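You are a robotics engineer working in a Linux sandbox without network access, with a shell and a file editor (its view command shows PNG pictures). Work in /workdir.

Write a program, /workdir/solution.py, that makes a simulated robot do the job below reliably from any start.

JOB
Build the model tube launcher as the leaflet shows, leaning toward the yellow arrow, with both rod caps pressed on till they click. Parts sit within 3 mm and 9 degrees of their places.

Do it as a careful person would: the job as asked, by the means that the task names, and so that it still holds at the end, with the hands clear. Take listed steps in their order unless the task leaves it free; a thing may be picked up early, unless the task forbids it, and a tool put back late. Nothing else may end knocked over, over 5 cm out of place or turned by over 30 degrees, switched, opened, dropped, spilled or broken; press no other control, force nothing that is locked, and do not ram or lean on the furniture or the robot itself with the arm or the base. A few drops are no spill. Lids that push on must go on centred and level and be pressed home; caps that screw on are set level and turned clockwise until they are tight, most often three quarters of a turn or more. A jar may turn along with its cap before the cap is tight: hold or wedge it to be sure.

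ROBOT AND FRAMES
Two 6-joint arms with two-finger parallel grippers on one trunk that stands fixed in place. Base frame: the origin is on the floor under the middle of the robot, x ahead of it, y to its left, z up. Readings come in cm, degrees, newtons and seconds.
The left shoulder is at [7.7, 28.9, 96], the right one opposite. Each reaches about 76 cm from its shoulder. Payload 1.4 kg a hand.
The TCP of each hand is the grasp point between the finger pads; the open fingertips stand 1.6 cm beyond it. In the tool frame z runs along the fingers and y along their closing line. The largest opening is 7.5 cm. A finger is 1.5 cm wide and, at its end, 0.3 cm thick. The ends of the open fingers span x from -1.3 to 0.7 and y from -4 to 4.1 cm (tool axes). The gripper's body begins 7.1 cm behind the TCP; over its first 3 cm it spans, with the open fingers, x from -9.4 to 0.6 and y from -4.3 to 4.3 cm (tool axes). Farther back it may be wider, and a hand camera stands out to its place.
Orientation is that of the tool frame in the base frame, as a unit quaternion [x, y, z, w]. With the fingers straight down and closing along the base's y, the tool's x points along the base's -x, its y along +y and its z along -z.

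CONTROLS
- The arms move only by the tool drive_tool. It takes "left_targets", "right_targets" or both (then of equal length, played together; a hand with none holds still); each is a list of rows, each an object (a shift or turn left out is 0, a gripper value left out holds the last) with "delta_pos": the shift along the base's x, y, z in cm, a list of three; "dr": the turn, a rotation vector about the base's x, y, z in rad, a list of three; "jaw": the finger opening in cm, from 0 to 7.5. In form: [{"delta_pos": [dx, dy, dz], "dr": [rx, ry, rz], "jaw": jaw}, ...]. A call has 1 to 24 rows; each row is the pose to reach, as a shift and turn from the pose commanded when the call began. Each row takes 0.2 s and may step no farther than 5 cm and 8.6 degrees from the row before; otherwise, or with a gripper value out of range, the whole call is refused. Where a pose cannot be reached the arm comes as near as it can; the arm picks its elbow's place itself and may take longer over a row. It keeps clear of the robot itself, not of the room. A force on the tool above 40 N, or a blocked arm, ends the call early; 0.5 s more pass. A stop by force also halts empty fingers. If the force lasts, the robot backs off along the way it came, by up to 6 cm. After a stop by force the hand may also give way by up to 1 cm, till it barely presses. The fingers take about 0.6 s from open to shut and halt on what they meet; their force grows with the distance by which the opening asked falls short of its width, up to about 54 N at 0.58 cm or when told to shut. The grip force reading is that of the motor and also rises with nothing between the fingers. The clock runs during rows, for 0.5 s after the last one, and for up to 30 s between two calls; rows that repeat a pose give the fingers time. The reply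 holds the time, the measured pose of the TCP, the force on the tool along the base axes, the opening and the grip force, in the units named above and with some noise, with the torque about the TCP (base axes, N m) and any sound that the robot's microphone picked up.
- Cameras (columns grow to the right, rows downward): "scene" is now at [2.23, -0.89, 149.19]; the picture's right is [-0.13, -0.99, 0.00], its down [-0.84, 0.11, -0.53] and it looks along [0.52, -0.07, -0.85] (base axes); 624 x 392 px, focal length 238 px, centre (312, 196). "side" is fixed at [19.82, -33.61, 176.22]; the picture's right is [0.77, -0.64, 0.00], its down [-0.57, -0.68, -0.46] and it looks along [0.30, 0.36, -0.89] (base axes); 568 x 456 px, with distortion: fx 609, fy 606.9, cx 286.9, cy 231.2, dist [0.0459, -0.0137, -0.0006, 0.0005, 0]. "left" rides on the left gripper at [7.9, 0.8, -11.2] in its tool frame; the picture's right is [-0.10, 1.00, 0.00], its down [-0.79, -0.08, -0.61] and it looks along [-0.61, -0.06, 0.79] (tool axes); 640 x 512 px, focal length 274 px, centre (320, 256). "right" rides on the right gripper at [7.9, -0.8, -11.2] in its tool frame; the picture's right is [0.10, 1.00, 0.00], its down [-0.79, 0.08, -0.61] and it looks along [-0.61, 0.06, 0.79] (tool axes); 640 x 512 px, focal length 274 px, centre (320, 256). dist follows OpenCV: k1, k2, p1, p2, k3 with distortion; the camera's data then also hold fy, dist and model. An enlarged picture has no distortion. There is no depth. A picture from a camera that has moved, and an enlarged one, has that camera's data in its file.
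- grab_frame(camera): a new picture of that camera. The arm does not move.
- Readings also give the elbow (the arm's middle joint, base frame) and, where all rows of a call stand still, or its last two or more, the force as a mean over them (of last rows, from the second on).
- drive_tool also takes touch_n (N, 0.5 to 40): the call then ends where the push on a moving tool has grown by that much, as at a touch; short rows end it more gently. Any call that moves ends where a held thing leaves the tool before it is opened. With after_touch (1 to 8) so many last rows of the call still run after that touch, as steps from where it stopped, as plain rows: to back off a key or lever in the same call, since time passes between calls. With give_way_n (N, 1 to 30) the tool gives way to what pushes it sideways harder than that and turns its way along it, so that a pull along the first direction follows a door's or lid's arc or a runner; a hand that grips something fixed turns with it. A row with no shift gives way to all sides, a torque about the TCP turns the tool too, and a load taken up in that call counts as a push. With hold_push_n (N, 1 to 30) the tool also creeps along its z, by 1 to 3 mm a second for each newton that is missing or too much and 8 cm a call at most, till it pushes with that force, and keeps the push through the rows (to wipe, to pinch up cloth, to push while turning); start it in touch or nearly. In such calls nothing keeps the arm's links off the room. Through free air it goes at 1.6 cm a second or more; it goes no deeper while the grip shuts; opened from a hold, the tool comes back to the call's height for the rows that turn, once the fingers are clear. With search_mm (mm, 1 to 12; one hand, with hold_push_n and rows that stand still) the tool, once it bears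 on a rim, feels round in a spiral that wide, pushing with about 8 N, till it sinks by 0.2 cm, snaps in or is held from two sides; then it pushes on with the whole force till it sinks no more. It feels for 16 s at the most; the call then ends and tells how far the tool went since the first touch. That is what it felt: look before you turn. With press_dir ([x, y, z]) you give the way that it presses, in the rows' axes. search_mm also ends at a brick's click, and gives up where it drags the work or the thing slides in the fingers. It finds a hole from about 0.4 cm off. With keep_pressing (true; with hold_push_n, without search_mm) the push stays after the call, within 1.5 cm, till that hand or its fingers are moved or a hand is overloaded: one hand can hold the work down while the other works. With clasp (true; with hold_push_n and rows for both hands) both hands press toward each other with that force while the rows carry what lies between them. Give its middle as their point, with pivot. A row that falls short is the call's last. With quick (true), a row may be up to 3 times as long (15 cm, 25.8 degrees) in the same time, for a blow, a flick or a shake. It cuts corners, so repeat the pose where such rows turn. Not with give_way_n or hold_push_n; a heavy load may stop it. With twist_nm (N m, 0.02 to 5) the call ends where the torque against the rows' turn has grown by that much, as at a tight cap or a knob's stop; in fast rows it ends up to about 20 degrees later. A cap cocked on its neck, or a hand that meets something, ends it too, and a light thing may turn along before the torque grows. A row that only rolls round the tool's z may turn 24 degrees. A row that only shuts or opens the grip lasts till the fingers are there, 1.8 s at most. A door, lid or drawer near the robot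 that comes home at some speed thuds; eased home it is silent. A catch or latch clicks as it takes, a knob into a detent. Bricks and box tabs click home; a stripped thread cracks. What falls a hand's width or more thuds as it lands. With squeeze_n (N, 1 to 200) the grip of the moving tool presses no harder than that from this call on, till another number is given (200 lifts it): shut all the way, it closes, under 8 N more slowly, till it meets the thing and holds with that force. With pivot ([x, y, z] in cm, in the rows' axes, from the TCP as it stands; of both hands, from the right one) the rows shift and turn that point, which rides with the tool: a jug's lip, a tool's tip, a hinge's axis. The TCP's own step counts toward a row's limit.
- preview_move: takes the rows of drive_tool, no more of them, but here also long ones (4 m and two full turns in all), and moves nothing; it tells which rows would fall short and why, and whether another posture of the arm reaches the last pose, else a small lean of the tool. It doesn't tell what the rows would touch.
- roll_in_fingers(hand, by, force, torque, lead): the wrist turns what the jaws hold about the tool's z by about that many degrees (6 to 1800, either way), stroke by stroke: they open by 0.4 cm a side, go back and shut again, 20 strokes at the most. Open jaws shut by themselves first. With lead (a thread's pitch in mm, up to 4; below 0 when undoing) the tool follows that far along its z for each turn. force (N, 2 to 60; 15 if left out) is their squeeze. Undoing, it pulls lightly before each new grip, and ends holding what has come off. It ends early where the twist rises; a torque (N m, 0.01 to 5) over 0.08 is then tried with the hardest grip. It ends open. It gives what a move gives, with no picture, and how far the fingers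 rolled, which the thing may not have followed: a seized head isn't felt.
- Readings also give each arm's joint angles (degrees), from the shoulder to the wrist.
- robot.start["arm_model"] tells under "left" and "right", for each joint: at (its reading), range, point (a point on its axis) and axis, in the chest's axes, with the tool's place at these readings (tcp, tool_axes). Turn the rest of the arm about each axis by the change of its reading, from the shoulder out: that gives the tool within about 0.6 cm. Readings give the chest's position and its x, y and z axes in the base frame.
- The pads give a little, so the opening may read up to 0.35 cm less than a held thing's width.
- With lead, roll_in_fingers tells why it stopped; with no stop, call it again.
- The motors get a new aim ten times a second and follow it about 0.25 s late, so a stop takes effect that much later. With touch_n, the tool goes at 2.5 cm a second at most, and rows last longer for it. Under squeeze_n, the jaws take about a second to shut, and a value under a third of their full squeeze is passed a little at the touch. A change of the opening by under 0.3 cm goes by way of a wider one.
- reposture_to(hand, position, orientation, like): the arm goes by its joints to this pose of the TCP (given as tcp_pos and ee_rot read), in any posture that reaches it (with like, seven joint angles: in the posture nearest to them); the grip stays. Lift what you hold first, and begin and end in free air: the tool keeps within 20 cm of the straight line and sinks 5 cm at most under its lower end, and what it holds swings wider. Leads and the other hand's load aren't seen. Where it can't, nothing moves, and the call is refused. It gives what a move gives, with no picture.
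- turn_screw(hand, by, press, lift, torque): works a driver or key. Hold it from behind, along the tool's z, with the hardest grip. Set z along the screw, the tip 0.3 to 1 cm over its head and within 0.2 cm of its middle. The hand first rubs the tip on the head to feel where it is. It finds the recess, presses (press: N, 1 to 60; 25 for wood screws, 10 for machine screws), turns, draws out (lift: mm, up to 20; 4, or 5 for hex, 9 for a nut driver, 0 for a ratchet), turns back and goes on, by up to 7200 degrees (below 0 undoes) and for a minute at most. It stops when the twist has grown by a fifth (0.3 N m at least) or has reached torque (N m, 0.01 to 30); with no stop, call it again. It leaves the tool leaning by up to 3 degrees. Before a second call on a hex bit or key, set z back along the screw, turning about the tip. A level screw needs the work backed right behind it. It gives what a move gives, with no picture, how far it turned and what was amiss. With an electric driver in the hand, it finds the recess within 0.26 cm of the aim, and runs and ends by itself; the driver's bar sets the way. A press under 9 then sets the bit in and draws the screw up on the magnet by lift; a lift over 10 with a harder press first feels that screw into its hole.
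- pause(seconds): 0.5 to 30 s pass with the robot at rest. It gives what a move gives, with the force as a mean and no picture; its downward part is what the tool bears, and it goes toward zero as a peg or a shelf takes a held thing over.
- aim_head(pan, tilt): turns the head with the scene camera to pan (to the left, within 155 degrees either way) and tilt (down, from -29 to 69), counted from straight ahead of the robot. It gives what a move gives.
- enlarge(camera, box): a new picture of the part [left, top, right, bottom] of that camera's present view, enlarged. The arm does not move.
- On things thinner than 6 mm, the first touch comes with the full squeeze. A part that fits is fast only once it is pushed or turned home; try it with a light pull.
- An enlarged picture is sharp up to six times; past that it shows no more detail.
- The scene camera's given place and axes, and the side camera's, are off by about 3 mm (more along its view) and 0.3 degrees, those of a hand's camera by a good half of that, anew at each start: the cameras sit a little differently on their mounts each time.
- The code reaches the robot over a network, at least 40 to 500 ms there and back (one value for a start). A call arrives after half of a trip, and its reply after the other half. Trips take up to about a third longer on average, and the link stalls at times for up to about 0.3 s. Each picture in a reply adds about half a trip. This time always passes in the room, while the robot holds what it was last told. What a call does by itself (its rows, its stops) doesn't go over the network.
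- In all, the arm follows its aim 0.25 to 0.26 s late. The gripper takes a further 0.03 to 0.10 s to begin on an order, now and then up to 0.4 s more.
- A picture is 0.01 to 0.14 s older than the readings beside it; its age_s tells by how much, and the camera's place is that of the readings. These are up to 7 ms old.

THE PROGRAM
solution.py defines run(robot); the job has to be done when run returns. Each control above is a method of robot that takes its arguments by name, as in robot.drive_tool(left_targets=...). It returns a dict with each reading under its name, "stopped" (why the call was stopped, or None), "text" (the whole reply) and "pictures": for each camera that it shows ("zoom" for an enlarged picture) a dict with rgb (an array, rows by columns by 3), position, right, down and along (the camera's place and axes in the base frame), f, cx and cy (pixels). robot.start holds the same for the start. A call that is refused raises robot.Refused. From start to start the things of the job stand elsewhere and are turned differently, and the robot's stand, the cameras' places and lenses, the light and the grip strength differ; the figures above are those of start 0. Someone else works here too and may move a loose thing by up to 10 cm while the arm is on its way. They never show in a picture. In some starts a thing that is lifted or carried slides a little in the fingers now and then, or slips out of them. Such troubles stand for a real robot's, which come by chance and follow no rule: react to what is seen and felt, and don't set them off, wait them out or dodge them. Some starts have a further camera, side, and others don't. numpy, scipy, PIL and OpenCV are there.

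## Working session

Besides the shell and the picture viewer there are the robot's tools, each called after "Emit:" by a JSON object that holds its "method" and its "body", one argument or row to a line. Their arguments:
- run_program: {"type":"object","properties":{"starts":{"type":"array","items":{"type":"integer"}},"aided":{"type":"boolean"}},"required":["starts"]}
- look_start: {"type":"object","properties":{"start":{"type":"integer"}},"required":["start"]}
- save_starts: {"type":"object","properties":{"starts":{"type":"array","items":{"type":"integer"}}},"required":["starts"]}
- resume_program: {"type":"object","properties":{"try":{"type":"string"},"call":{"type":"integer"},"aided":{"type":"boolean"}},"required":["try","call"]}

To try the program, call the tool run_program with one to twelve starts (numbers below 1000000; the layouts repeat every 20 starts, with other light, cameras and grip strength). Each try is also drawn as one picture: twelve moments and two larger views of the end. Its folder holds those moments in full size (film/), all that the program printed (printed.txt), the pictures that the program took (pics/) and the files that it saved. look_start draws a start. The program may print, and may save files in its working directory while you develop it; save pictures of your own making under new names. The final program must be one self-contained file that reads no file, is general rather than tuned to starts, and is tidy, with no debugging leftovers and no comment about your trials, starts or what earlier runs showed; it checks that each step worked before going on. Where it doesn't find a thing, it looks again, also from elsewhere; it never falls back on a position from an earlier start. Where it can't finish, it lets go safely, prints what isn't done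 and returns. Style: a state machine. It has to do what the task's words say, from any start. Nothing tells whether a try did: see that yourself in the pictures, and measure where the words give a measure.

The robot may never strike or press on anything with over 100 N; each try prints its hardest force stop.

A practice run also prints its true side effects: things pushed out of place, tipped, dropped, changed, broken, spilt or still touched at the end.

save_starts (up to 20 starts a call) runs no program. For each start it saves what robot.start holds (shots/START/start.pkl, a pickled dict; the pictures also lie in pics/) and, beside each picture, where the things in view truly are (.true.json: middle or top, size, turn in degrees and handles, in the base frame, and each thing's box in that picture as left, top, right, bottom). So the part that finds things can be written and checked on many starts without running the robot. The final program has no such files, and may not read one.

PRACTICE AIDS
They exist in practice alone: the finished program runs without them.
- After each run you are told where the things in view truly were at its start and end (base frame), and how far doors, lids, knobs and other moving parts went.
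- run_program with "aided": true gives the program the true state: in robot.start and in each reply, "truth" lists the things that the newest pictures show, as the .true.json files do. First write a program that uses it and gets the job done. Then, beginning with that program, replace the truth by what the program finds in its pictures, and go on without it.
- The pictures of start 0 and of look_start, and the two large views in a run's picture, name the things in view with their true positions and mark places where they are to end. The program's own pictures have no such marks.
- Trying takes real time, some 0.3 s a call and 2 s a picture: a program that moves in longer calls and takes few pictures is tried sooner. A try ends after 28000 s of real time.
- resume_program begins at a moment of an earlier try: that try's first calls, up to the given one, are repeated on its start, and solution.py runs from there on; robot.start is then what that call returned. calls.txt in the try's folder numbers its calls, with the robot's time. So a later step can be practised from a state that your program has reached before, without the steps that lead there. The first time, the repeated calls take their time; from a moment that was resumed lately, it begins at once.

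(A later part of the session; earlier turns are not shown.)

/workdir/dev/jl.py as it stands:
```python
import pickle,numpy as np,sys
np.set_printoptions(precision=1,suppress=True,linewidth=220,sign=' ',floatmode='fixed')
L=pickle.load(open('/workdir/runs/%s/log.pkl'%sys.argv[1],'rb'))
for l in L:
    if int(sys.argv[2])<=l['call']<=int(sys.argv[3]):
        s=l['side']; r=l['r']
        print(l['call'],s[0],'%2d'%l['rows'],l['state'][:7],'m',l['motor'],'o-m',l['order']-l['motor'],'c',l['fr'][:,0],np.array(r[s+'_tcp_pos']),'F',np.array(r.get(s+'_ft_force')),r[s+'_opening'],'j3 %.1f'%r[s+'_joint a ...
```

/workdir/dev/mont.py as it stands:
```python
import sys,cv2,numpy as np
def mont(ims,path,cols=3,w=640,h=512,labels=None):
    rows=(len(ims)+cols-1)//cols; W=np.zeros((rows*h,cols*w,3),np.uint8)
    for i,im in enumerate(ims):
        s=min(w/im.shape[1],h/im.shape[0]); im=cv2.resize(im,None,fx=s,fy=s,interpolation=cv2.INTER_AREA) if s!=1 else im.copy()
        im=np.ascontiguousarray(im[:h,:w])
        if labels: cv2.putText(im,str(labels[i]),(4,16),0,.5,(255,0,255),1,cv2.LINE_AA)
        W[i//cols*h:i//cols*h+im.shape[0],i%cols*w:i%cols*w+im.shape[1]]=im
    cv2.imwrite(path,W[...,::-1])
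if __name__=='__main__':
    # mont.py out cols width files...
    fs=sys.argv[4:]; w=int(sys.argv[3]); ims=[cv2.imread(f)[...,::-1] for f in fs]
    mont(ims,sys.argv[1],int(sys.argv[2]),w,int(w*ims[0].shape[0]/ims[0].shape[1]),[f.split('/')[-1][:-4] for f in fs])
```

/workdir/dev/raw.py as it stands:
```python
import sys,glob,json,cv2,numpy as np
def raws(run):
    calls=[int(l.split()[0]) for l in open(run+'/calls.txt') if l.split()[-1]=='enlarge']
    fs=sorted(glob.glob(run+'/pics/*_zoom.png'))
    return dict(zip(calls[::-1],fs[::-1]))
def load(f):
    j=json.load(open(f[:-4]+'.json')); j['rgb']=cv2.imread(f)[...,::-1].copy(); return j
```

```bash
cd /workdir/dev; python3 - <<'E'
from lib import *
ims=[];lab=[]
for s,cs in ((40,(120,122,124)),(41,(112,114)),(42,(130,132)),(43,(118,120,122))):
    run=f'/workdir/runs/028_start{s}'; R=raws(run)
    for c in cs:
        f=f'{run}/f{c:03d}.jpg'; ims.append(cv2.imread(f if os.path.exists(f) else R[c])[...,::-1]); lab.append(f'{s} #{c}')
for s in (42,43): ims.append(cv2.imread(sorted(glob.glob(f'/workdir/runs/028_start{s}/film/*'))[-1])[...,::-1]); lab.append(s)
mont(ims,'/workdir/pics/m0.png',4,400,320,lab)
E
python3 jl.py 028_start43 119 126 | cut -c1-200; python3 jl.py 028_start42 133 141 | cut -c1-200; ls ../runs/028_start43/film
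```

```text
119 r 18 approac m [  36.0   33.4  106.8   15.2  103.9   29.7] o-m [ 0.0  1.5  0.5 -1.1  0.2 -0.2] c [-0.0 -0.3 -0.2 -0.1 -0.0  0.0] [42.2 -6.0 79.6] F [-0.1 -0.4  1.1] 3.49   
121 r  9 approac m [  36.0   34.1  108.0   11.1  105.1   29.8] o-m [-0.0  3.8  0.7 -1.5 -0.7  0.0] c [-0.0 -0.3 -0.2 -0.1 -0.0  0.0] [42.9 -5.9 79.1] F [-7.3 -5.4 10.5] 3.46   
123 r  8 approac m [  36.2   34.6  107.7   10.2  105.6   30.9] o-m [ 0.4  5.1 -0.9 -2.3 -2.6 -0.2] c [-0.0 -0.3 -0.2 -0.0 -0.0  0.0] [43.2 -5.6 79.0] F [-12.9 -10.5  15.5] 3.42   
124 r  8 approac m [  36.1   34.8  107.7    9.6  105.8   30.9] o-m [ 0.1  4.9 -0.9 -1.8 -2.8 -1.9] c [-0.0 -0.3 -0.2 -0.1 -0.0  0.0] [43.5 -5.6 79.0] F [-15.6 -12.3  16.2] 3.4   
125 r  8 approac m [  36.0   34.8  107.9    9.3  105.9   30.8] o-m [ 0.1  4.9  0.9 -1.5 -2.9 -1.9] c [-0.0 -0.3 -0.2 -0.1 -0.0  0.0] [43.5 -5.8 78.9] F [-12.1  -7.8  16.6] 3.42   
126 r 10 approac m [  35.9   33.8  106.5   14.8  103.6   29.6] o-m [ 0.1 -2.1 -1.2  1.5 -0.6 -0.6] c [-0.0 -0.3 -0.2 -0.1 -0.0  0.0] [42.4 -5.9 79.5] F [-0.8  0.3 -0.9] 3.49   
133 r  5 approac m [ 67.6  49.0  99.4  22.9 121.5 -95.4] o-m [ 0.5  1.3 -1.2 -1.3  1.3  0.5] c [-0.0 -0.4 -0.2 -0.1 -0.1  0.0] [ 33.9   5.2  76.6] F [-0.5 -2.8  1.5] 3.46   
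134 r  3 close s m [ 67.6  48.9  99.4  22.8 121.5 -95.4] o-m [ 0.0 -0.3 -0.3 -0.0 -0.0  0.1] c [ 0.0 -0.4 -0.2 -0.1 -0.0  0.0] [ 34.0   5.3  76.7] F [ 0.7  0.1 -0.8] 1.29   
135 r  8 close s m [ 67.4  44.8  99.0  27.0 121.5 -95.6] o-m [ 0.2 -2.4 -1.2  1.7 -0.0  0.2] c [ 0.0 -0.4 -0.2 -0.1 -0.0  0.0] [ 34.1   5.3  79.5] F [-0.4  0.6 -2.7] 1.29   
136 r 13 carry s m [  65.7   28.1  101.2   34.9  127.3 -101.6] o-m [-0.3 -2.1  0.8 -1.7  1.4 -0.8] c [ 0.0 -0.4 -0.2 -0.1 -0.0  0.0] [ 36.0   3.6  91.3] F [ 0.2  3.6 -0.4] 1.29   
137 r 13 carry s m [  60.8   26.8  116.3    5.2  138.4 -112.6] o-m [-0.3  1.0  0.8 -1.3  1.3 -0.4] c [ 0.0 -0.4 -0.2 -0.1 -0.0  0.0] [ 40.1   0.1  91.3] F [-1.2  0.2  1.3] 1.29   
138 r  3 carry s m [  61.0   26.7  116.3    5.1  138.4 -112.6] o-m [-0.1 -0.3 -0.2  0.1 -0.1  0.1] c [ 0.0 -0.4 -0.2 -0.1 -0.0  0.0] [ 40.1   0.2  91.5] F [ 0.1 -0.7  0.9] 3.5  thud 
140 r  3 carry s m [  61.0   26.7  116.3    5.1  138.4 -112.6] o-m [-0.0 -0.3 -0.2 -0.0 -0.0 -0.0] c [ 0.0 -0.4 -0.2 -0.1 -0.0  0.0] [ 40.1   0.3  91.5] F [-0.1  0.1  0.0] 0.0   
141 r  3 recover m [  61.0   26.7  116.2    5.1  138.4 -112.6] o-m [-0.0 -0.4 -0.2 -0.1 -0.0  0.0] c [ 0.0 -0.4 -0.2 -0.1 -0.0  0.0] [ 40.1   0.3  91.5] F [-0.6 -0.1 -0.3] 2.21   
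00_0s.png
01_27s.png
02_64s.png
03_90s.png
04_116s.png
05_150s.png
06_179s.png
07_226s.png
08_297s.png
09_378s.png
10_446s.png
11_546s.png
```

View /workdir/pics/m0.png

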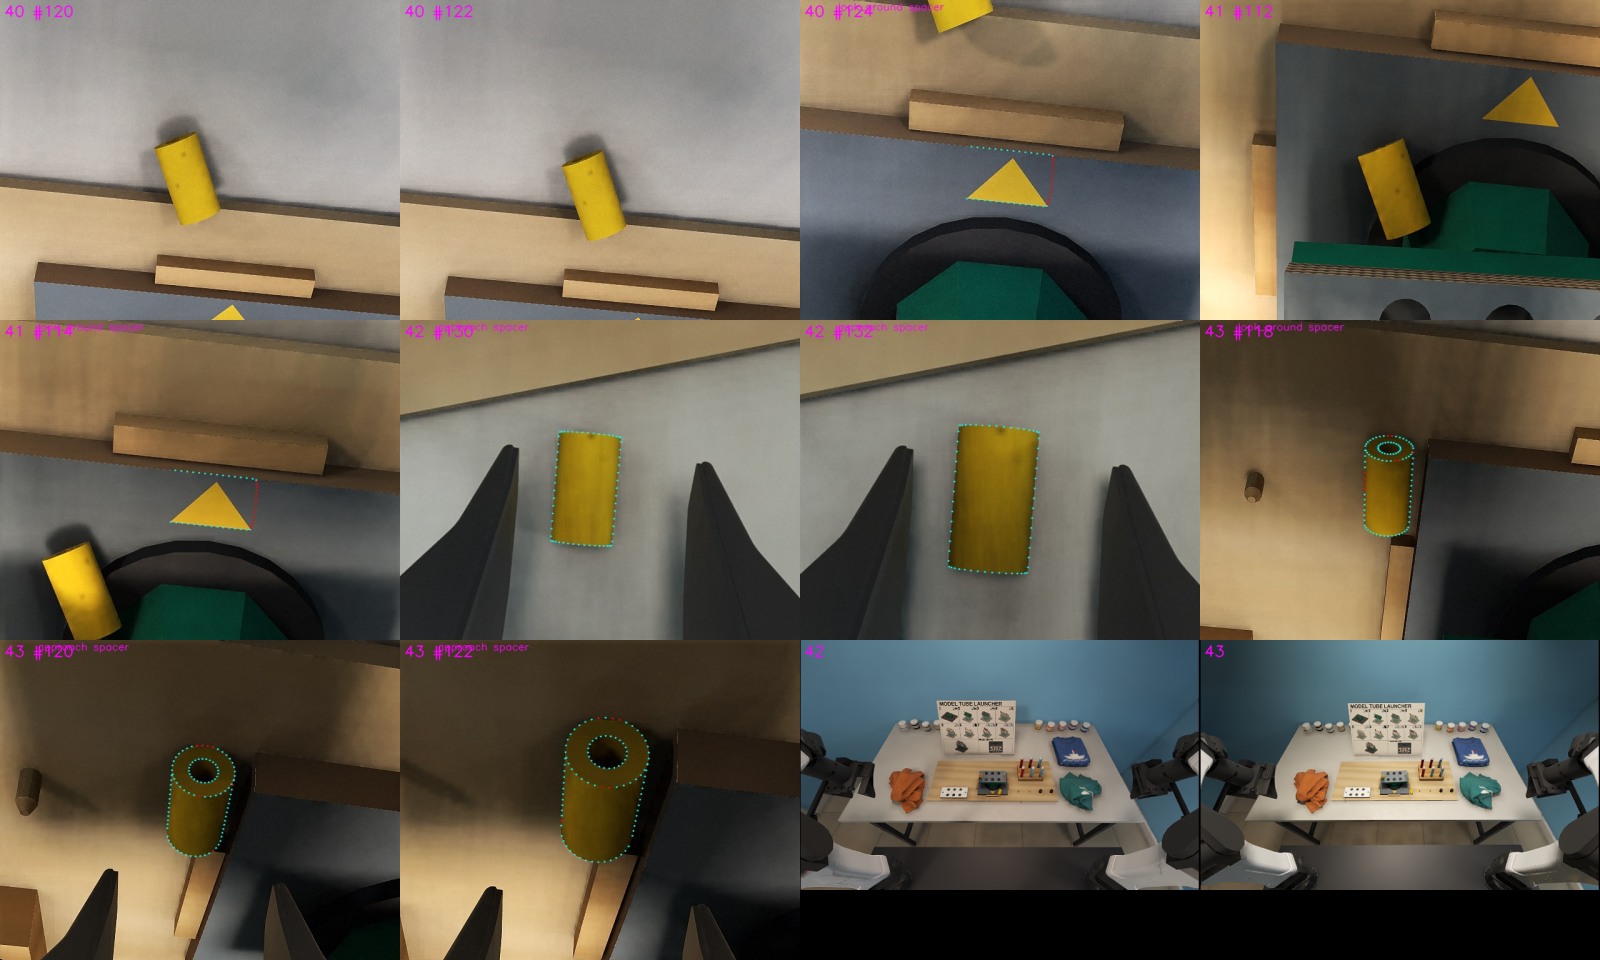

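```bash
cd /workdir; ls dev dev/old; wc -l dev/p*.py; cat dev/build.sh
```

```text
dev:
ana1.py
ana2.py
ana2b.py
ana3.py
ana3b.py
ana5.py
ana6.py
ana7.py
base.py
bias.py
build.sh
cal1.py
cal2.py
cal3.py
dbg.py
exp1.py
exp2.py
exp3.py
exp4.py
exp5.py
exp6.py
exp_drop.py
exp_lean.py
fake.py
fr.py
fr2.py
fr3.py
gam.py
gam2.py
gam3.py
geo0.py
geo1.py
geo2.py
geo3.py
geo4.py
jl.py
kin2.py
kin_test.py
lib.py
mock.py
models_par.py
mont.py
old
ov.py
p1_geom.py
p2_models.py
p3_fit.py
p4_arm.py
p5_find.py
p6_job.py
photo1.py
play.py
play2.py
plot.py
pr.py
probe.py
raw.py
rec.py
sl.py
slides.py
st.py
t_b42.py
t_blue.py
t_cap.py
t_check.py
t_choose.py
t_cr.py
t_fall.py
t_find.py
t_held.py
t_held2.py
t_lean.py
t_lean2.py
t_look.py
t_nose.py
t_reach.py
t_see.py
t_sv.py
t_tail.py
t_x.py
tail.py
tail2.py
tail3.py
tb.py
x1.py

dev/old:
dbg.py
p1_geom.py
p2_models.py
p3_fit.py
p3_fit_b.py
p4_arm.py
p4_arm_b.py
p5_find.py
p6_job.py
p6_job_b.py
p6_job_c.py
photo1.py
play.py
play2.py
v18
v19
v25
  200 dev/p1_geom.py
   94 dev/p2_models.py
  185 dev/p3_fit.py
  234 dev/p4_arm.py
  180 dev/p5_find.py
  612 dev/p6_job.py
   35 dev/photo1.py
   25 dev/play.py
   28 dev/play2.py
   11 dev/plot.py
    9 dev/pr.py
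   16 dev/probe.py
 1629 total
#!/bin/bash
# build.sh [stop_after] [resume state]   |  build.sh final
cd /workdir/dev
cat p1_geom.py p2_models.py p3_fit.py p4_arm.py p5_find.py p6_job.py > ../solution.py
if [ "$1" != final ]; then cat dbg.py >> ../solution.py; echo "STOP_AFTER = ${1:-99}; RESUME = '$2'" >> ../solution.py; fi
cd ..; python3 -c "import solution"
```

```bash
cd /workdir; cat dev/p1_geom.py dev/p2_models.py
```

```text
"""Builds the model tube launcher with two arms, guided by the head and hand cameras.

Every part has a small solid model whose edges are fitted to the pictures. The arms'
own readings are only good to some millimetres and degrees, so each grasp and each
fit is aimed by where the hand's camera sees the part and its place.
Lengths are in cm, angles in degrees unless a rotation vector is meant.
"""
from itertools import chain, product

import cv2
import numpy as np
from scipy.spatial import ConvexHull
from scipy.spatial.transform import Rotation

inv = np.linalg.inv
norm = np.linalg.norm
X, Y, Z = np.eye(3)


# ---------------------------------------------------------------- poses

def turn(vector):
    """Rotation matrix of a rotation vector (rad)."""
    return cv2.Rodrigues(np.asarray(vector, float))[0]


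def turn_vector(matrix):
    return Rotation.from_matrix(matrix[:3, :3]).as_rotvec()


def pose(rotation=np.eye(3), position=(0, 0, 0)):
    out = np.eye(4)
    out[:3, :3] = rotation
    out[:3, 3] = position
    return out


def shift(x=0.0, y=0.0, z=0.0):
    return pose(position=(x, y, z))


def spin(axis, degrees):
    return pose(turn(np.radians(degrees) * np.asarray(axis)))


def apply(transform, points):
    return np.asarray(points, float) @ transform[:3, :3].T + transform[:3, 3]


def unit(vector):
    vector = np.asarray(vector, float)
    return vector / np.maximum(norm(vector, axis=-1, keepdims=True), 1e-12)


def angle(a, b):
    return np.degrees(np.arccos(np.clip(unit(a) @ unit(b), -1, 1)))


def swing(a, b):
    """The least rotation that takes direction a to direction b."""
    return turn(unit(np.cross(a, b)) * np.radians(angle(a, b)))


def difference(goal, start):
    """The shift and the rotation vector, in the outer frame, that lead from start to goal."""
    return np.r_[goal[:3, 3] - start[:3, 3], turn_vector(goal[:3, :3] @ start[:3, :3].T)]


def heading(transform):
    return np.degrees(np.arctan2(transform[1, 0], transform[0, 0]))


# ---------------------------------------------------------------- solid models

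class Shape:
    """Points along a thing's edges, and the convex solids that it is made of."""

    def __init__(self):
        self.point = np.zeros((0, 3))
        self.tangent = np.zeros((0, 3))
        self.faces = np.zeros((0, 2, 3))
        self.cones = []
        self.solids = []

    def _edge(self, point, tangent, first, second):
        point, tangent, first, second = np.broadcast_arrays(point, tangent, first, second)
        self.point = np.vstack([self.point, point])
        self.tangent = np.vstack([self.tangent, unit(tangent)])
        self.faces = np.vstack([self.faces, np.stack([first, second], 1)])

    def line(self, a, b, first, second, pitch=0.25):
        a, b = np.asarray(a, float), np.asarray(b, float)
        count = max(2, int(round(norm(b - a) / pitch)))
        along = (np.arange(count)[:, None] + 0.75) / (count + 0.5)
        self._edge(a + along * (b - a), b - a, first, second)
        return self

    def solid(self, corners):
        corners = np.asarray(corners, float)
        planes = np.unique(ConvexHull(corners).equations.round(5), axis=0)
        middle = corners.mean(0)
        self.solids.append((planes, middle, norm(corners - middle, axis=1).max()))
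        return self

    def block(self, lower, upper, pitch=0.25):
        """A convex block between two outlines of equally many corners."""
        lower, upper = np.asarray(lower, float), np.asarray(upper, float)
        middle = (lower.mean(0) + upper.mean(0)) / 2

        def outward(a, b, c):
            normal = unit(np.cross(b - a, c - a))
            return normal * np.sign(normal @ (a - middle))

        count = len(lower)
        sides = [outward(lower[i], lower[(i + 1) % count], upper[i]) for i in range(count)]
        for i, side in enumerate(sides):
            j = (i + 1) % count
            self.line(lower[i], lower[j], side, outward(*lower[:3]), pitch)
            self.line(upper[i], upper[j], side, outward(*upper[:3]), pitch)
            self.line(lower[i], upper[i], side, sides[i - 1], pitch)
        return self.solid(np.vstack([lower, upper]))

    def circle(self, x, y, z, radius, first=(0, 1), second=(0, 1), count=24):
        """A rim about z; the normals of the faces that meet in it are (radial, axial)."""
        radial = ring(1.0, 0.0, count)
        self._edge(radial * radius + (x, y, z), np.cross(Z, radial),
                   first[0] * radial + first[1] * Z, second[0] * radial + second[1] * Z)
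        return self

    def lathe(self, profile, rims, y=0.0, count=24):
        """A convex round body from (radius, z) pairs; rims lists those that show as edges."""
        steps = np.diff(np.asarray(profile, float), axis=0)
        normals = [(0, -1)] + [unit((dz, -dr)) for dr, dz in steps] + [(0, 1)]
        for i in rims:
            self.circle(0, y, profile[i][1], profile[i][0], normals[i], normals[i + 1], count)
        for (r0, z0), (r1, z1) in zip(profile, profile[1:]):
            self.cones.append((np.array([0, y, z0]), np.array([0, y, z1]), r0, r1))
        return self.solid(np.vstack([ring(r, z, 12) + y * Y for r, z in profile]))

    def add(self, other, place=np.eye(4)):
        rotation = place[:3, :3]
        self._edge(apply(place, other.point), other.tangent @ rotation.T,
                   other.faces[:, 0] @ rotation.T, other.faces[:, 1] @ rotation.T)
        self.cones += [(apply(place, a), apply(place, b), r0, r1) for a, b, r0, r1 in other.cones]
        self.solids += [(planes @ inv(place), apply(place, middle), radius)
                        for planes, middle, radius in other.solids]
        return self

    def outline(self, eye):
        """Points and tangents of the edges and outlines that show from eye."""
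        sight = unit(eye - self.point)
        facing = np.einsum('nkc,nc->nk', self.faces, sight)
        sliver = (facing.min(1) > 0) & (facing.min(1) < 0.06)
        shown = (facing.max(1) > 0.06) & ~sliver
        points, tangents = [self.point[shown]], [self.tangent[shown]]
        for a, b, r0, r1 in self.cones:
            length = norm(b - a)
            axis = (b - a) / length
            height = (eye - a) @ axis
            across = eye - a - height * axis
            cosine = (r0 + (r1 - r0) * height / length) / max(norm(across), 1e-6)
            if abs(cosine) >= 0.98:
                continue
            count = max(2, int(round(length / 0.18)))
            along = (np.arange(count)[:, None] + 0.5) / count
            for side in (-1, 1):
                radial = cosine * unit(across) + side * np.sqrt(1 - cosine ** 2) * np.cross(axis, unit(across))
                start, end = a + r0 * radial, b + r1 * radial
                points.append(start + along * (end - start))
                tangents.append(np.tile(unit(end - start), (count, 1)))
        points, tangents = np.vstack(points), np.vstack(tangents)
        free = ~self.hides(points, eye, -0.03)
        return points[free], tangents[free]

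    def hides(self, points, eye, margin):
        """Which points lie behind (or in) this thing, grown by margin, as seen from eye."""
        hidden = np.zeros(len(points), bool)
        rays = eye - points
        sight = unit(rays)
        for planes, middle, radius in self.solids:
            near = np.flatnonzero(norm(np.cross(middle - points, sight), axis=1) < radius + abs(margin))
            depth = points[near] @ planes[:, :3].T + planes[:, 3] - margin
            rate = rays[near] @ planes[:, :3].T
            rate[np.abs(rate) < 1e-9] = 1e-9
            reach = -depth / rate
            enter = np.where(rate < 0, reach, 0).max(1, initial=0)
            leave = np.where(rate > 0, reach, 1).min(1, initial=1)
            hidden[near[enter < leave]] = True
        return hidden


def ring(radius, z, count):
    angles = (np.arange(count) + 0.5) * 2 * np.pi / count
    return np.column_stack([radius * np.cos(angles), radius * np.sin(angles), np.full(count, z)])


def square(half_x, half_y, z):
    return [(-half_x, -half_y, z), (half_x, -half_y, z), (half_x, half_y, z), (-half_x, half_y, z)]


# ---------------------------------------------------------------- the kit and the hand

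DOWN = pose(np.diag([-1.0, 1.0, -1.0]))
SLOPE = shift(z=2.366) @ spin(Y, -25)
PINCH = shift(-0.25, 0, 1.0)
PEG_FOOT, PEG_TOP = 4.5, 5.9
ROD_Y, ROD_LENGTH = 5.6, 6.2
BREECH, SPACER, GUIDE, CAP, TUBE = 1.4, 2.6, 1.0, 1.7, 10.4
STACK = BREECH + SPACER + GUIDE
TUBE_FOOT, BOARD = 0.3, 0.8
RACK_HOLES = [(x, y) for x in (-3, 3) for y in (-4.8, 0, 4.8)]
ARROW = [(-6.3, 0, 1.22), (-4.9, -1.2, 1.22), (-4.9, 1.2, 1.22)]


def mount_shape():
    shape = Shape().block(square(6.5, 7.5, 0), square(6.5, 7.5, 1.2), 0.4)
    shape.lathe([(4.39, 1.2), (4.39, 1.8)], [0, 1], count=56)
    shape.block(ring(3.4, 1.8, 8), ring(2.8, PEG_FOOT, 8))
    shape.block(square(0.5, 0.5, PEG_FOOT), square(0.5, 0.5, 5.6), 0.15)
    shape.block(square(0.5, 0.5, 5.6), square(0.35, 0.35, PEG_TOP), 0.15)
    for i in range(3):
        shape.line(ARROW[i - 1], ARROW[i], Z, Z, 0.2)
    return shape


def cradle_shape():
    foot = square(2.5, 6.5, 0)
    top = [(x, y, SLOPE[2, 3] + x * SLOPE[2, 0] / SLOPE[0, 0]) for x, y, _ in foot]
    rods = Shape()
    for y in (-ROD_Y, ROD_Y):
        rods.lathe([(0.3, 0), (0.3, ROD_LENGTH - 0.3), (0.135, ROD_LENGTH)], [0, 1, 2], y, 12)
    return Shape().block(foot, top).add(rods, SLOPE)


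def plate_shape(height):
    shape = Shape().block(square(2.8, 6.5, 0), square(2.8, 6.5, height))
    for y in (-3, 0, 3):
        shape.circle(-1.5, y, height, 0.75, count=20).circle(1.5, y, height, 0.75, count=20)
    return shape.circle(0, -ROD_Y, height, 0.35, count=12).circle(0, ROD_Y, height, 0.35, count=12)


def spacer_shape():
    return Shape().lathe([(0.75, 0), (0.75, SPACER)], [0, 1], count=36).circle(0, 0, SPACER, 0.35)


def cap_shape():
    return Shape().lathe([(0.8, 0), (0.8, 1.5), (0.6, CAP)], [0, 1, 2], count=36)


def tube_shape(width=1.4, rims=(0, 4)):
    profile = [(0.46, 0), (width / 2, 0.3), (width / 2, 9.2), (0.385 * width, 9.9), (0.155, TUBE)]
    return Shape().lathe(profile, rims, count=36).circle(0, 0, 9.18, 0.7, (1, 0), (1, 0), 36)


def rack_shape():
    shape = Shape().block(square(4.7, 6.5, 0), square(4.7, 6.5, 2.2), 0.4)
    for x, y in RACK_HOLES:
        shape.circle(x, y, 2.2, 0.78)
    return shape


def finger_cuts(opening, side):
    """Outlines of a finger in the tool's frame, from its tip back."""
    inner = side * (opening / 2 + 0.1)
    return [np.array([(back, inner, z), (front, inner, z), (front, inner + side * thick, z),
                      (back, inner + side * thick, z)])
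            for z, back, front, thick in ((1.6, -1.09, 0.55, 0.2), (-1.16, -2.99, 0.6, 0.65),
                                          (-4.5, -5.15, 0.64, 2.0), (-6.5, -6.45, 0.66, 2.4))]


def hand_shape(opening):
    """The fingers and the gripper's body in the tool's frame."""
    shape = Shape().solid(np.array(square(5, 5.5, -6.3) + square(5, 5.5, -10)) - 4.4 * X)
    for side in (-1, 1):
        cuts = finger_cuts(opening, side)
        for a, b in zip(cuts, cuts[1:]):
            shape.solid(np.vstack([a, b]))
        for a, b in zip(cuts[:2], cuts[1:3]):
            shape.line(a[0], b[0], -X, -side * Y, 0.15).line(a[2], b[2], X, X, 0.15)
        shape.line(cuts[0][1], cuts[0][2], X, X, 0.05)
    return shape


def hand_points(opening):
    """Points on the fingers and under the gripper's body and camera, to test for room."""
    points = [[(x, y, -7.1) for x in np.linspace(-9.4, 0.6, 8) for y in np.linspace(-4.3, 4.3, 7)],
              [(x, y, -9.5) for x in (4, 6, 8, 10) for y in (-2.2, 0, 2.2)]]
    for side in (-1, 1):
        cuts = finger_cuts(opening, side)
        for a, b in zip(cuts, cuts[1:]):
            edges = np.linspace(a, b, 4)
            points.append(np.linspace(edges[:, [0, 3]], edges[:, [1, 2]], 4).reshape(-1, 3))
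    return np.vstack(points)
```

```bash
cd /workdir; cat dev/p3_fit.py dev/p4_arm.py
```

```text
# ---------------------------------------------------------------- fitting models to pictures

GLARE = 0.55  # px by which a blurred edge seems to lie toward its dark side


class Picture:
    """A picture with its camera. Poses called 'seen' are in this camera's frame."""

    def __init__(self, data):
        self.rgb = np.asarray(data['rgb'], np.float32)
        self.f = float(data['f'])
        self.centre = np.array([data['cx'], data['cy']], float) - 0.5
        axes = np.column_stack([data['right'], data['down'], data['along']])
        self.camera = pose(Rotation.from_matrix(axes).as_matrix(), data['position'])
        self.size = np.array(self.rgb.shape[1::-1])
        self.smooth = cv2.GaussianBlur(self.rgb, (0, 0), 0.8)
        self.blockers, self.maps = [], {}

    def pixels(self, points):
        points = np.asarray(points, float)
        return points[..., :2] / np.maximum(points[..., 2:], 0.5) * self.f + self.centre

    def rays(self, pixels):
        flat = (np.asarray(pixels, float) - self.centre) / self.f
        return np.concatenate([flat, np.ones_like(flat[..., :1])], -1)

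    def inside(self, pixels, border=3):
        return np.all((pixels >= border) & (pixels < self.size - border), -1)

    def box(self, points, margin):
        """The part of this picture to enlarge so that these points show with margin cm round them."""
        pixels = self.pixels(points)
        border = margin * self.f / max(np.median(points[:, 2]), 5)
        low, high = np.maximum(pixels.min(0) - border, 0), np.minimum(pixels.max(0) + border, self.size)
        size = self.size * np.clip(((high - low) / self.size).max(), 1 / 6, 1)
        corner = np.clip((low + high - size) / 2, 0, self.size - size)
        return np.r_[corner, corner + size].tolist()

    def colours(self, pixels):
        pixels = np.asarray(pixels, np.float32)
        grid = pixels.reshape(len(pixels), -1, 2)
        out = cv2.remap(self.smooth, grid, None, cv2.INTER_LINEAR, borderMode=cv2.BORDER_REPLICATE)
        return out.reshape(pixels.shape[:-1] + (3,))

    def edges(self, shape, seen, blockers=()):
        """The model's edge points that show: in the camera's frame, in pixels, and their normals."""
        points, tangents = shape.outline(inv(seen)[:3, 3])
        points, tangents = apply(seen, points), tangents @ seen[:3, :3].T
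        pixels = self.pixels(points)
        along = self.pixels(points + 0.01 * tangents) - pixels
        keep = self.inside(pixels) & (points[:, 2] > 2) & (norm(along, axis=1) * points[:, 2] > 0.002 * self.f)
        for other, place, margin in blockers:
            back = inv(place)
            keep[keep] = ~other.hides(apply(back, points[keep]), back[:3, 3], margin)
        along = unit(along[keep])
        return points[keep], pixels[keep], np.column_stack([along[:, 1], -along[:, 0]])

    def edge_offsets(self, pixels, normals, reach):
        """How far along its normal each point is from the likeliest edge, and that edge's contrast."""
        steps = np.arange(-int(reach) - 3, int(reach) + 4)
        along = normals[:, ::-1] * (-1, 1)
        line = pixels[:, None] + steps[:, None] * normals[:, None]
        profile = sum(self.colours(line + k * along[:, None]) for k in (-1.5, 0, 1.5)) / 3
        level = norm(profile, axis=2)
        slope = norm(profile[:, 2:] - profile[:, :-2], axis=2)
        contrast = slope / (level[:, 1:-1] + 60)
        left, middle, right = slope[:, :-2], slope[:, 1:-1], slope[:, 2:]
        peak = (middle > left) & (middle >= right) & (contrast[:, 1:-1] > 0.02)
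        place = steps[2:-2] + 0.5 * (left - right) / np.minimum(left - 2 * middle + right, -1e-6)
        place += GLARE * (level[:, 4:] - level[:, :-4]) / (level[:, 4:] + level[:, :-4] + 10)
        merit = peak * np.sqrt(np.minimum(contrast[:, 1:-1], 0.25)) * np.exp(-(steps[2:-2] / (reach + 0.5)) ** 2)
        rows, best = np.arange(len(pixels)), merit.argmax(1)
        found = merit[rows, best] > 0
        return np.where(found, place[rows, best], 99.0), found * contrast[rows, best + 1]

    def edge_maps(self, scale):
        """For eight directions, how much a shrunken picture shows an edge across that direction."""
        if scale not in self.maps:
            small = cv2.resize(self.smooth, None, fx=1 / scale, fy=1 / scale, interpolation=cv2.INTER_AREA)
            level = norm(small, axis=2) + 60
            gx, gy = (cv2.Sobel(small, cv2.CV_32F, *d) / 4 for d in ((1, 0), (0, 1)))
            whole = np.sqrt((gx ** 2 + gy ** 2).sum(2)) + 1e-3
            strength = np.clip((whole / level - 0.02) / 0.08, 0, 1)
            layers = []
            for a in np.arange(8) * np.pi / 8:
                share = norm(gx * float(np.cos(a)) + gy * float(np.sin(a)), axis=2) / whole
                layer = cv2.dilate(strength * share ** 10, np.ones((2, 2)))
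                layer = cv2.GaussianBlur(layer, (0, 0), 0.9)
                layers.append(layer - 0.7 * cv2.blur(layer, (15, 15)))
            self.maps[scale] = layers
        return self.maps[scale]


class Fit:
    """A fitted pose: share of the model's edge points that lie on edges, and how many those are."""

    def __init__(self, picture, seen, share=0.0, count=0):
        self.seen, self.place, self.share, self.count = seen, picture.camera @ seen, share, count

    @property
    def merit(self):
        return self.share * self.count


def refine(picture, shape, seen, blockers=(), expected=None, pivot=(0, 0, 0),
           sigma=(4, 4, 4, 1, 1, 1), reaches=(8, 6, 4, 3, 2, 2)):
    """Moves a model onto the edges near it.

    It is drawn toward the expected pose; sigma tells how far that may be off, in degrees about
    and cm along the model's axes through pivot.
    """
    expected = seen if expected is None else expected
    frame = expected @ shift(*pivot)
    back = inv(frame)
    stiffness = np.diag(1 / np.r_[np.radians(sigma[:3]), sigma[3:]] ** 2)
    for reach in reaches:
        points, pixels, normals = picture.edges(shape, seen, blockers)
        if len(points) < 8:
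            return Fit(picture, seen)
        offsets, contrast = picture.edge_offsets(pixels, normals, reach)
        pull = np.column_stack([normals, -(normals * points[:, :2]).sum(1) / points[:, 2]])
        pull = (pull * picture.f / points[:, 2:]) @ frame[:3, :3]
        rates = np.hstack([np.cross(apply(back, points), pull), pull])
        off = back @ seen @ inv(expected) @ frame
        off = np.r_[turn_vector(off), off[:3, 3]]
        step = np.zeros(6)
        for width in np.array([1.0, 0.6, 0.4, 0.3]) * reach:
            weight = 0.5 * np.minimum(contrast / 0.08, 1) / (1 + ((offsets - rates @ step) / width) ** 2) ** 2
            normal = rates.T @ (rates * weight[:, None]) + stiffness
            step = np.linalg.solve(normal, rates.T @ (weight * offsets) - stiffness @ off)
        seen = frame @ pose(turn(step[:3]), step[3:]) @ back @ seen
    on_edge = np.abs(offsets - rates @ step) < 0.9
    return Fit(picture, seen, on_edge.mean(), int(on_edge.sum()))


def match(picture, shape, guesses, reach, blockers=(), keep=3):
    """Slides each guessed pose over the picture by up to reach cm; gives the best few poses."""
    found = []
    for seen in guesses:
        points, pixels, normals = picture.edges(shape, seen, blockers)
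        if len(points) < 8:
            continue
        middle = points.mean(0)
        scale = int(np.clip(round(np.sqrt(pixels.var(0).sum()) / 35), 1, 4))
        layers = picture.edge_maps(scale)
        span = max(2, int(reach * picture.f / middle[2] / scale))
        height, width = layers[0].shape
        every = max(1, len(points) // 160)
        cells = ((pixels[::every] + 0.5) / scale).round().astype(int)
        ways = (np.arctan2(normals[::every, 1], normals[::every, 0]) * 8 / np.pi).round().astype(int) % 8
        score = np.zeros((2 * span + 1, 2 * span + 1), np.float32)
        for (u, v), way in zip(cells - span, ways):
            patch = layers[way][max(v, 0):min(v + 2 * span + 1, height), max(u, 0):min(u + 2 * span + 1, width)]
            top, left = max(-v, 0), max(-u, 0)
            score[top:top + patch.shape[0], left:left + patch.shape[1]] += patch
        for _ in range(2):
            v, u = np.unravel_index(score.argmax(), score.shape)
            target = picture.rays(picture.pixels(middle) + scale * (np.array([u, v]) - span))
            found.append((score[v, u] / len(cells), pose(swing(middle, target)) @ seen))
            score[max(v - 4, 0):v + 5, max(u - 4, 0):u + 5] = -np.inf
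    found.sort(key=lambda item: -item[0])
    return [seen for _, seen in found[:keep]]


def search(picture, shape, expected, reach, blockers=(), rolls=(-2.5, 0, 2.5), **prior):
    """Finds a model that may be up to reach cm to the side of where it is expected."""
    starts = [expected]
    points = picture.edges(shape, expected, blockers)[0]
    if reach and len(points) >= 8:
        middle = points.mean(0)
        guesses = [shift(*(middle * depth)) @ spin(unit(middle), roll) @ expected
                   for roll in rolls for depth in (-0.04, 0, 0.04)]
        starts += match(picture, shape, guesses, reach, blockers)
    return max((refine(picture, shape, seen, blockers, expected, **prior) for seen in starts),
               key=lambda fit: fit.merit)


def locate(picture, shape, places, reach=0.0, blockers=(), **options):
    """The best fit near any of these places. They and the blockers (shape, place, margin) are in the base frame."""
    back = inv(picture.camera)
    blockers = picture.blockers + [(other, back @ place, margin) for other, place, margin in blockers]
    return max((search(picture, shape, back @ place, reach, blockers, **options) for place in places),
               key=lambda fit: fit.merit)


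# ---------------------------------------------------------------- arms

class Trouble(Exception):
    """A step did not go as it should."""


class Arm:
    """One arm, steered joint by joint so that the friction of each joint is allowed for.

    A motor comes to rest short of its order: by centre + band when it went up, by
    centre - band when it went down. The joint's angle q trails the motor's by the play
    of its gear. The robot does not tell its present order, so that is estimated too.
    """
    JOINTS = [0, 1, 3, 4, 5, 6]
    CENTRE = np.array([0, -0.35, -0.2, -0.2, 0, 0])
    BAND = np.array([0.36, 1.8, 1.0, 1.3, 1.0, 0.78])
    SCATTER = np.array([0.07, 0.17, 0.28, 0.3, 0.2, 0.17])
    PLAY = np.array([0.12, 0.08, 0.02, 0.02, 0.07, 0.05])
    STIFFNESS = np.array([80, 80, 80, 10, 10, 10])
    STRAIGHTEST_ELBOW, EASY_ELBOW = 24, 40

    def __init__(self, robot, side):
        self.robot, self.side = robot, side
        model = robot.start['arm_model'][side]
        chest = pose(np.transpose(robot.start['chest axes']), robot.start['chest position'])
        self.zero = np.array(model['at'])[self.JOINTS]
        self.low, self.high = (np.array(model['range'])[self.JOINTS] + (5, -5)).T
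        self.low[2] = self.STRAIGHTEST_ELBOW
        self.pivots = apply(chest, np.array(model['point'])[self.JOINTS])
        self.axes = unit(np.array(model['axis'])[self.JOINTS] @ chest[:3, :3].T)
        self.home = chest @ pose(Rotation.from_matrix(np.transpose(model['tool_axes'])).as_matrix(), model['tcp'])
        self.offset, self.origin, self.q, self.sounds = np.zeros(6), np.zeros(3), self.zero, ''
        self.read(robot.start)
        self.lens = Picture(robot.start['pictures'][side])
        self.eye = inv(self.tool) @ self.lens.camera
        self.centre, self.band = self.CENTRE, self.BAND
        self.doubt = np.diag(np.r_[0.15 * self.BAND, 0.12 * self.BAND, np.zeros(6)]) ** 2
        self.forget_order()

    # ---- kinematics

    def chain(self, q):
        """The tool's pose at these joint angles, and its shift and turn (rad) per degree of each."""
        frame, pivots, axes = np.eye(4), [], []
        for pivot, axis, change in zip(self.pivots, self.axes, q - self.zero):
            pivots.append(apply(frame, pivot))
            axes.append(frame[:3, :3] @ axis)
            rotation = turn(axis * np.radians(change))
            frame = frame @ pose(rotation, pivot - rotation @ pivot)
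        tool = frame @ self.home
        return tool, np.radians(np.vstack([np.cross(axes, tool[:3, 3] - pivots).T, np.transpose(axes)]))

    def actual(self, q):
        """As chain, but allowing for the errors of the readings."""
        tool, rates = self.chain(q + self.offset)
        return shift(*self.origin) @ tool, rates

    def correct(self, tool):
        """Learns from the tool's true pose: its turn is put down to the wrist, the rest to a shift."""
        for _ in range(4):
            believed, rates = self.actual(self.q)
            self.offset[3:] += np.linalg.solve(rates[3:, 3:], difference(tool, believed)[3:])
        self.origin += difference(tool, self.tool)[:3]

    def solve(self, goal, q=None):
        """Joint angles for a pose of the tool; out of reach, its position counts for more than its turn."""
        q = self.q if q is None else q
        scale = np.array([1, 1, 1, 5, 5, 5])
        for _ in range(40):
            tool, rates = self.actual(q)
            error, rates = difference(goal, tool) * scale, rates * scale[:, None]
            for _ in range(2):
                step = np.linalg.solve(rates.T @ rates + 2e-5 * np.eye(6), rates.T @ error)
                rates[:, ((q <= self.low) & (step < 0)) | ((q >= self.high) & (step > 0))] = 0
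            q = np.clip(q + step * min(1, 15 / np.abs(step).max(initial=1)), self.low, self.high)
            if np.abs(step).max() < 0.003:
                break
        return q

    def reaches(self, goal, margin=5):
        """Whether the arm gets there with no joint near its limit and the elbow well bent."""
        q = self.solve(goal, np.array([0, 35, 80, 45, 90, 0.0]))
        return np.all((q > self.low + margin) & (q < self.high - margin)) and q[2] > self.EASY_ELBOW

    @property
    def tool(self):
        return self.actual(self.q)[0]

    @property
    def camera(self):
        return self.tool @ self.eye

    def line(self, goal, q, pace):
        """Joint angles from q along the straight way to goal, at about pace cm a row, easing to a stop."""
        tool = self.actual(q)[0]
        gap = difference(goal, tool)
        length = max(norm(gap[:3]), np.degrees(norm(gap[3:])) / 2, np.abs(self.solve(goal, q) - q).max() / 1.6)
        count = int(1.5 * length / pace) + 2
        path = []
        for share in np.sin(np.arange(1, count + 1) / count * np.pi / 2):
            q = self.solve(pose(turn(share * gap[3:]) @ tool[:3, :3], tool[:3, 3] + share * gap[:3]), q)
            path.append(q)
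        if norm(difference(goal, self.actual(q)[0]) * (1, 1, 1, 10, 10, 10)) > 3:
            raise Trouble(f'the {self.side} arm has no straight way to its goal')
        return path

    # ---- readings and friction

    def read(self, reply):
        q = np.array(reply[self.side + '_joint angles'])[self.JOINTS]
        told = pose(Rotation.from_quat(reply[self.side + '_ee_rot']).as_matrix(), reply[self.side + '_tcp_pos'])
        tool, rates = self.chain(q)
        weight = np.array([4, 4, 4, 50, 50, 50])
        rates = rates * weight[:, None]
        self.motor = q + np.linalg.solve(rates.T @ rates + np.eye(6), rates.T @ (difference(told, tool) * weight))
        self.q = np.clip(self.q, self.motor - self.PLAY, self.motor + self.PLAY)
        self.sounds += str(reply.get('heard') or '')
        self.opening = reply[self.side + '_opening']

    def load(self, q):
        """By what factor each joint's friction has grown: the shoulder's grows with the arm's reach."""
        reach = norm((apply(self.chain(q)[0], (0, 0, -12)) - self.pivots[0])[:2])
        return np.array([1, 0.15 + 0.85 * reach / 42, 1, 1, 1, 1])

    def forget_order(self):
        """At the start and after a stop, the order is only known to lie near where the arm is."""
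        rates = self.chain(self.motor)[1]
        self.order = self.motor + self.centre
        self.doubt[12:], self.doubt[:, 12:] = 0, 0
        self.doubt[12:, 12:] = rates * self.BAND ** 2 @ rates.T

    def learn(self, ways, roughness):
        """A Kalman step on the centres, the bands and the error of the order's pose."""
        back, leads = inv(self.chain(self.motor)[1]), ways * self.load(self.motor)
        rows = np.hstack([np.eye(6), np.diag(leads), back])
        surprises = self.order - self.motor - self.centre - self.band * leads
        change = np.zeros(18)
        for j in np.flatnonzero(ways):
            spread = rows[j] @ self.doubt @ rows[j] + (roughness * self.SCATTER[j]) ** 2
            gain, most = self.doubt @ rows[j] / spread, 2 * np.sqrt(spread)
            change += gain * np.clip(surprises[j] - rows[j] @ change, -most, most)
            self.doubt -= np.outer(gain, rows[j] @ self.doubt)
        self.centre, self.band = self.centre + change[:6], self.band + change[6:12]
        self.order = self.order - back @ change[12:]
        self.doubt[:6, :6] += np.diag(0.05 * self.SCATTER) ** 2

    # ---- moving

    def drive(self, rows, order, **options):
        """Runs rows that end at this joint order."""
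        reply = self.robot.drive_tool(**{self.side + '_targets': rows}, **options)
        self.read(reply)
        self.order = order
        reason = reply['stopped'] or next((name for name in reply if 'out of reach' in name), None)
        if reason:
            self.forget_order()
            raise Trouble(f'the {self.side} arm stopped: {reason}')

    def play(self, orders, jaw=None):
        """Sends joint orders, one to a row; steps too long for a row are split."""
        steps, last = [], self.order
        for order in np.clip(orders, self.low - 4, self.high + 4):
            gap = difference(self.chain(order)[0], self.chain(last)[0])
            count = int(max(norm(gap[:3]) / 4.3, np.degrees(norm(gap[3:])) / 7.6)) + 1
            steps += list(np.linspace(last, order, count + 1)[1:])
            last = order
        for batch in np.array_split(steps, (len(steps) + 23) // 24):
            start = self.chain(self.order)[0]
            gaps = [difference(self.chain(order)[0], start) for order in batch]
            rows = [{'delta_pos': gap[:3].tolist(), 'dr': gap[3:].tolist()} for gap in gaps]
            if jaw is not None:
                rows[0]['jaw'] = float(jaw)
            self.drive(rows, batch[-1])

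    def move(self, *goals, pace=3.0, free=True, jaw=None):
        """Goes straight from goal to goal, leading each joint by its friction and play."""
        orders, last, motor = [], self.q, self.motor
        for goal in goals:
            path = np.vstack([last, self.line(goal, last, pace)])
            moving = np.ptp(path, axis=0) > 0.07
            ways = np.sign(np.diff(path, axis=0)) * moving
            ways = np.vstack([0.9 * ways[0], ways])
            motors = np.where(moving, path + self.PLAY * ways, motor)
            orders += list(motors + self.centre + self.band * ways * [self.load(q) for q in path])
            turning = np.select([ways[-1] > 0, ways[-1] < 0], [path.min(0), path.max(0)], last)
            last, motor = np.where(moving, path[-1], last), motors[-1]
        self.play(orders + orders[-1:], jaw)
        self.q = np.clip(turning, self.motor - self.PLAY, self.motor + self.PLAY)
        if free and self.q[2] > self.EASY_ELBOW:
            steady = (np.abs(last - turning) > 0.25) & np.all(ways == ways[-1] * np.abs(ways), axis=0)
            self.learn(ways[-1] * steady, 1 if len(orders) < 12 else 2.5)

    def travel(self, height, goal, *further, **options):
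        """Goes up to at least this height, across, down to goal, and on to the further poses."""
        top = max(height, goal[2, 3])
        up, over = shift(z=max(top - self.tool[2, 3], 0)) @ self.tool, shift(z=top - goal[2, 3]) @ goal
        goals, last = [], self.tool
        for place in (up, over, goal, *further):
            if norm(difference(place, last)) > 0.3 or place is goal and not goals:
                goals.append(place)
                last = place
        self.move(*goals, pace=3.5, **options)

    def distance(self, goal):
        return norm(goal[:3, 3] - self.tool[:3, 3])

    def push(self, point, force):
        """Stays where it is and bears on what a point of the tool touches with this force (N)."""
        tool, rates = self.actual(self.q)
        moves = rates[:3] + np.cross(rates[3:].T, tool[:3, :3] @ point).T
        torque = np.degrees(force @ moves) / 100
        bend = np.degrees(torque / self.STIFFNESS)
        order = self.motor + self.centre + bend + np.clip(bend, -self.band, self.band)
        self.play(list(np.linspace(self.order, order, 6)[1:]) + [order])

    def set_jaw(self, opening, squeeze=200):
        """Lets the joints go slack, then opens or shuts the fingers."""
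        order = self.motor + self.centre
        if np.abs(order - self.order).max() > 4:
            self.play([order])
        gap = difference(self.chain(order)[0], self.chain(self.order)[0])
        row = {'delta_pos': gap[:3].tolist(), 'dr': gap[3:].tolist()}
        self.drive([row, {**row, 'jaw': float(opening)}, row], order, squeeze_n=squeeze)

    def look(self, points, margin=0.8):
        """A picture by the hand's camera, enlarged round these points."""
        reply = self.robot.enlarge(camera=self.side, box=self.lens.box(apply(inv(self.camera), points), margin))
        self.sounds += str(reply.get('heard') or '')
        picture = Picture(reply['pictures']['zoom'])
        picture.camera = self.camera
        picture.blockers = [(hand_shape(self.opening), inv(self.eye), 0.12)]
        return picture
```

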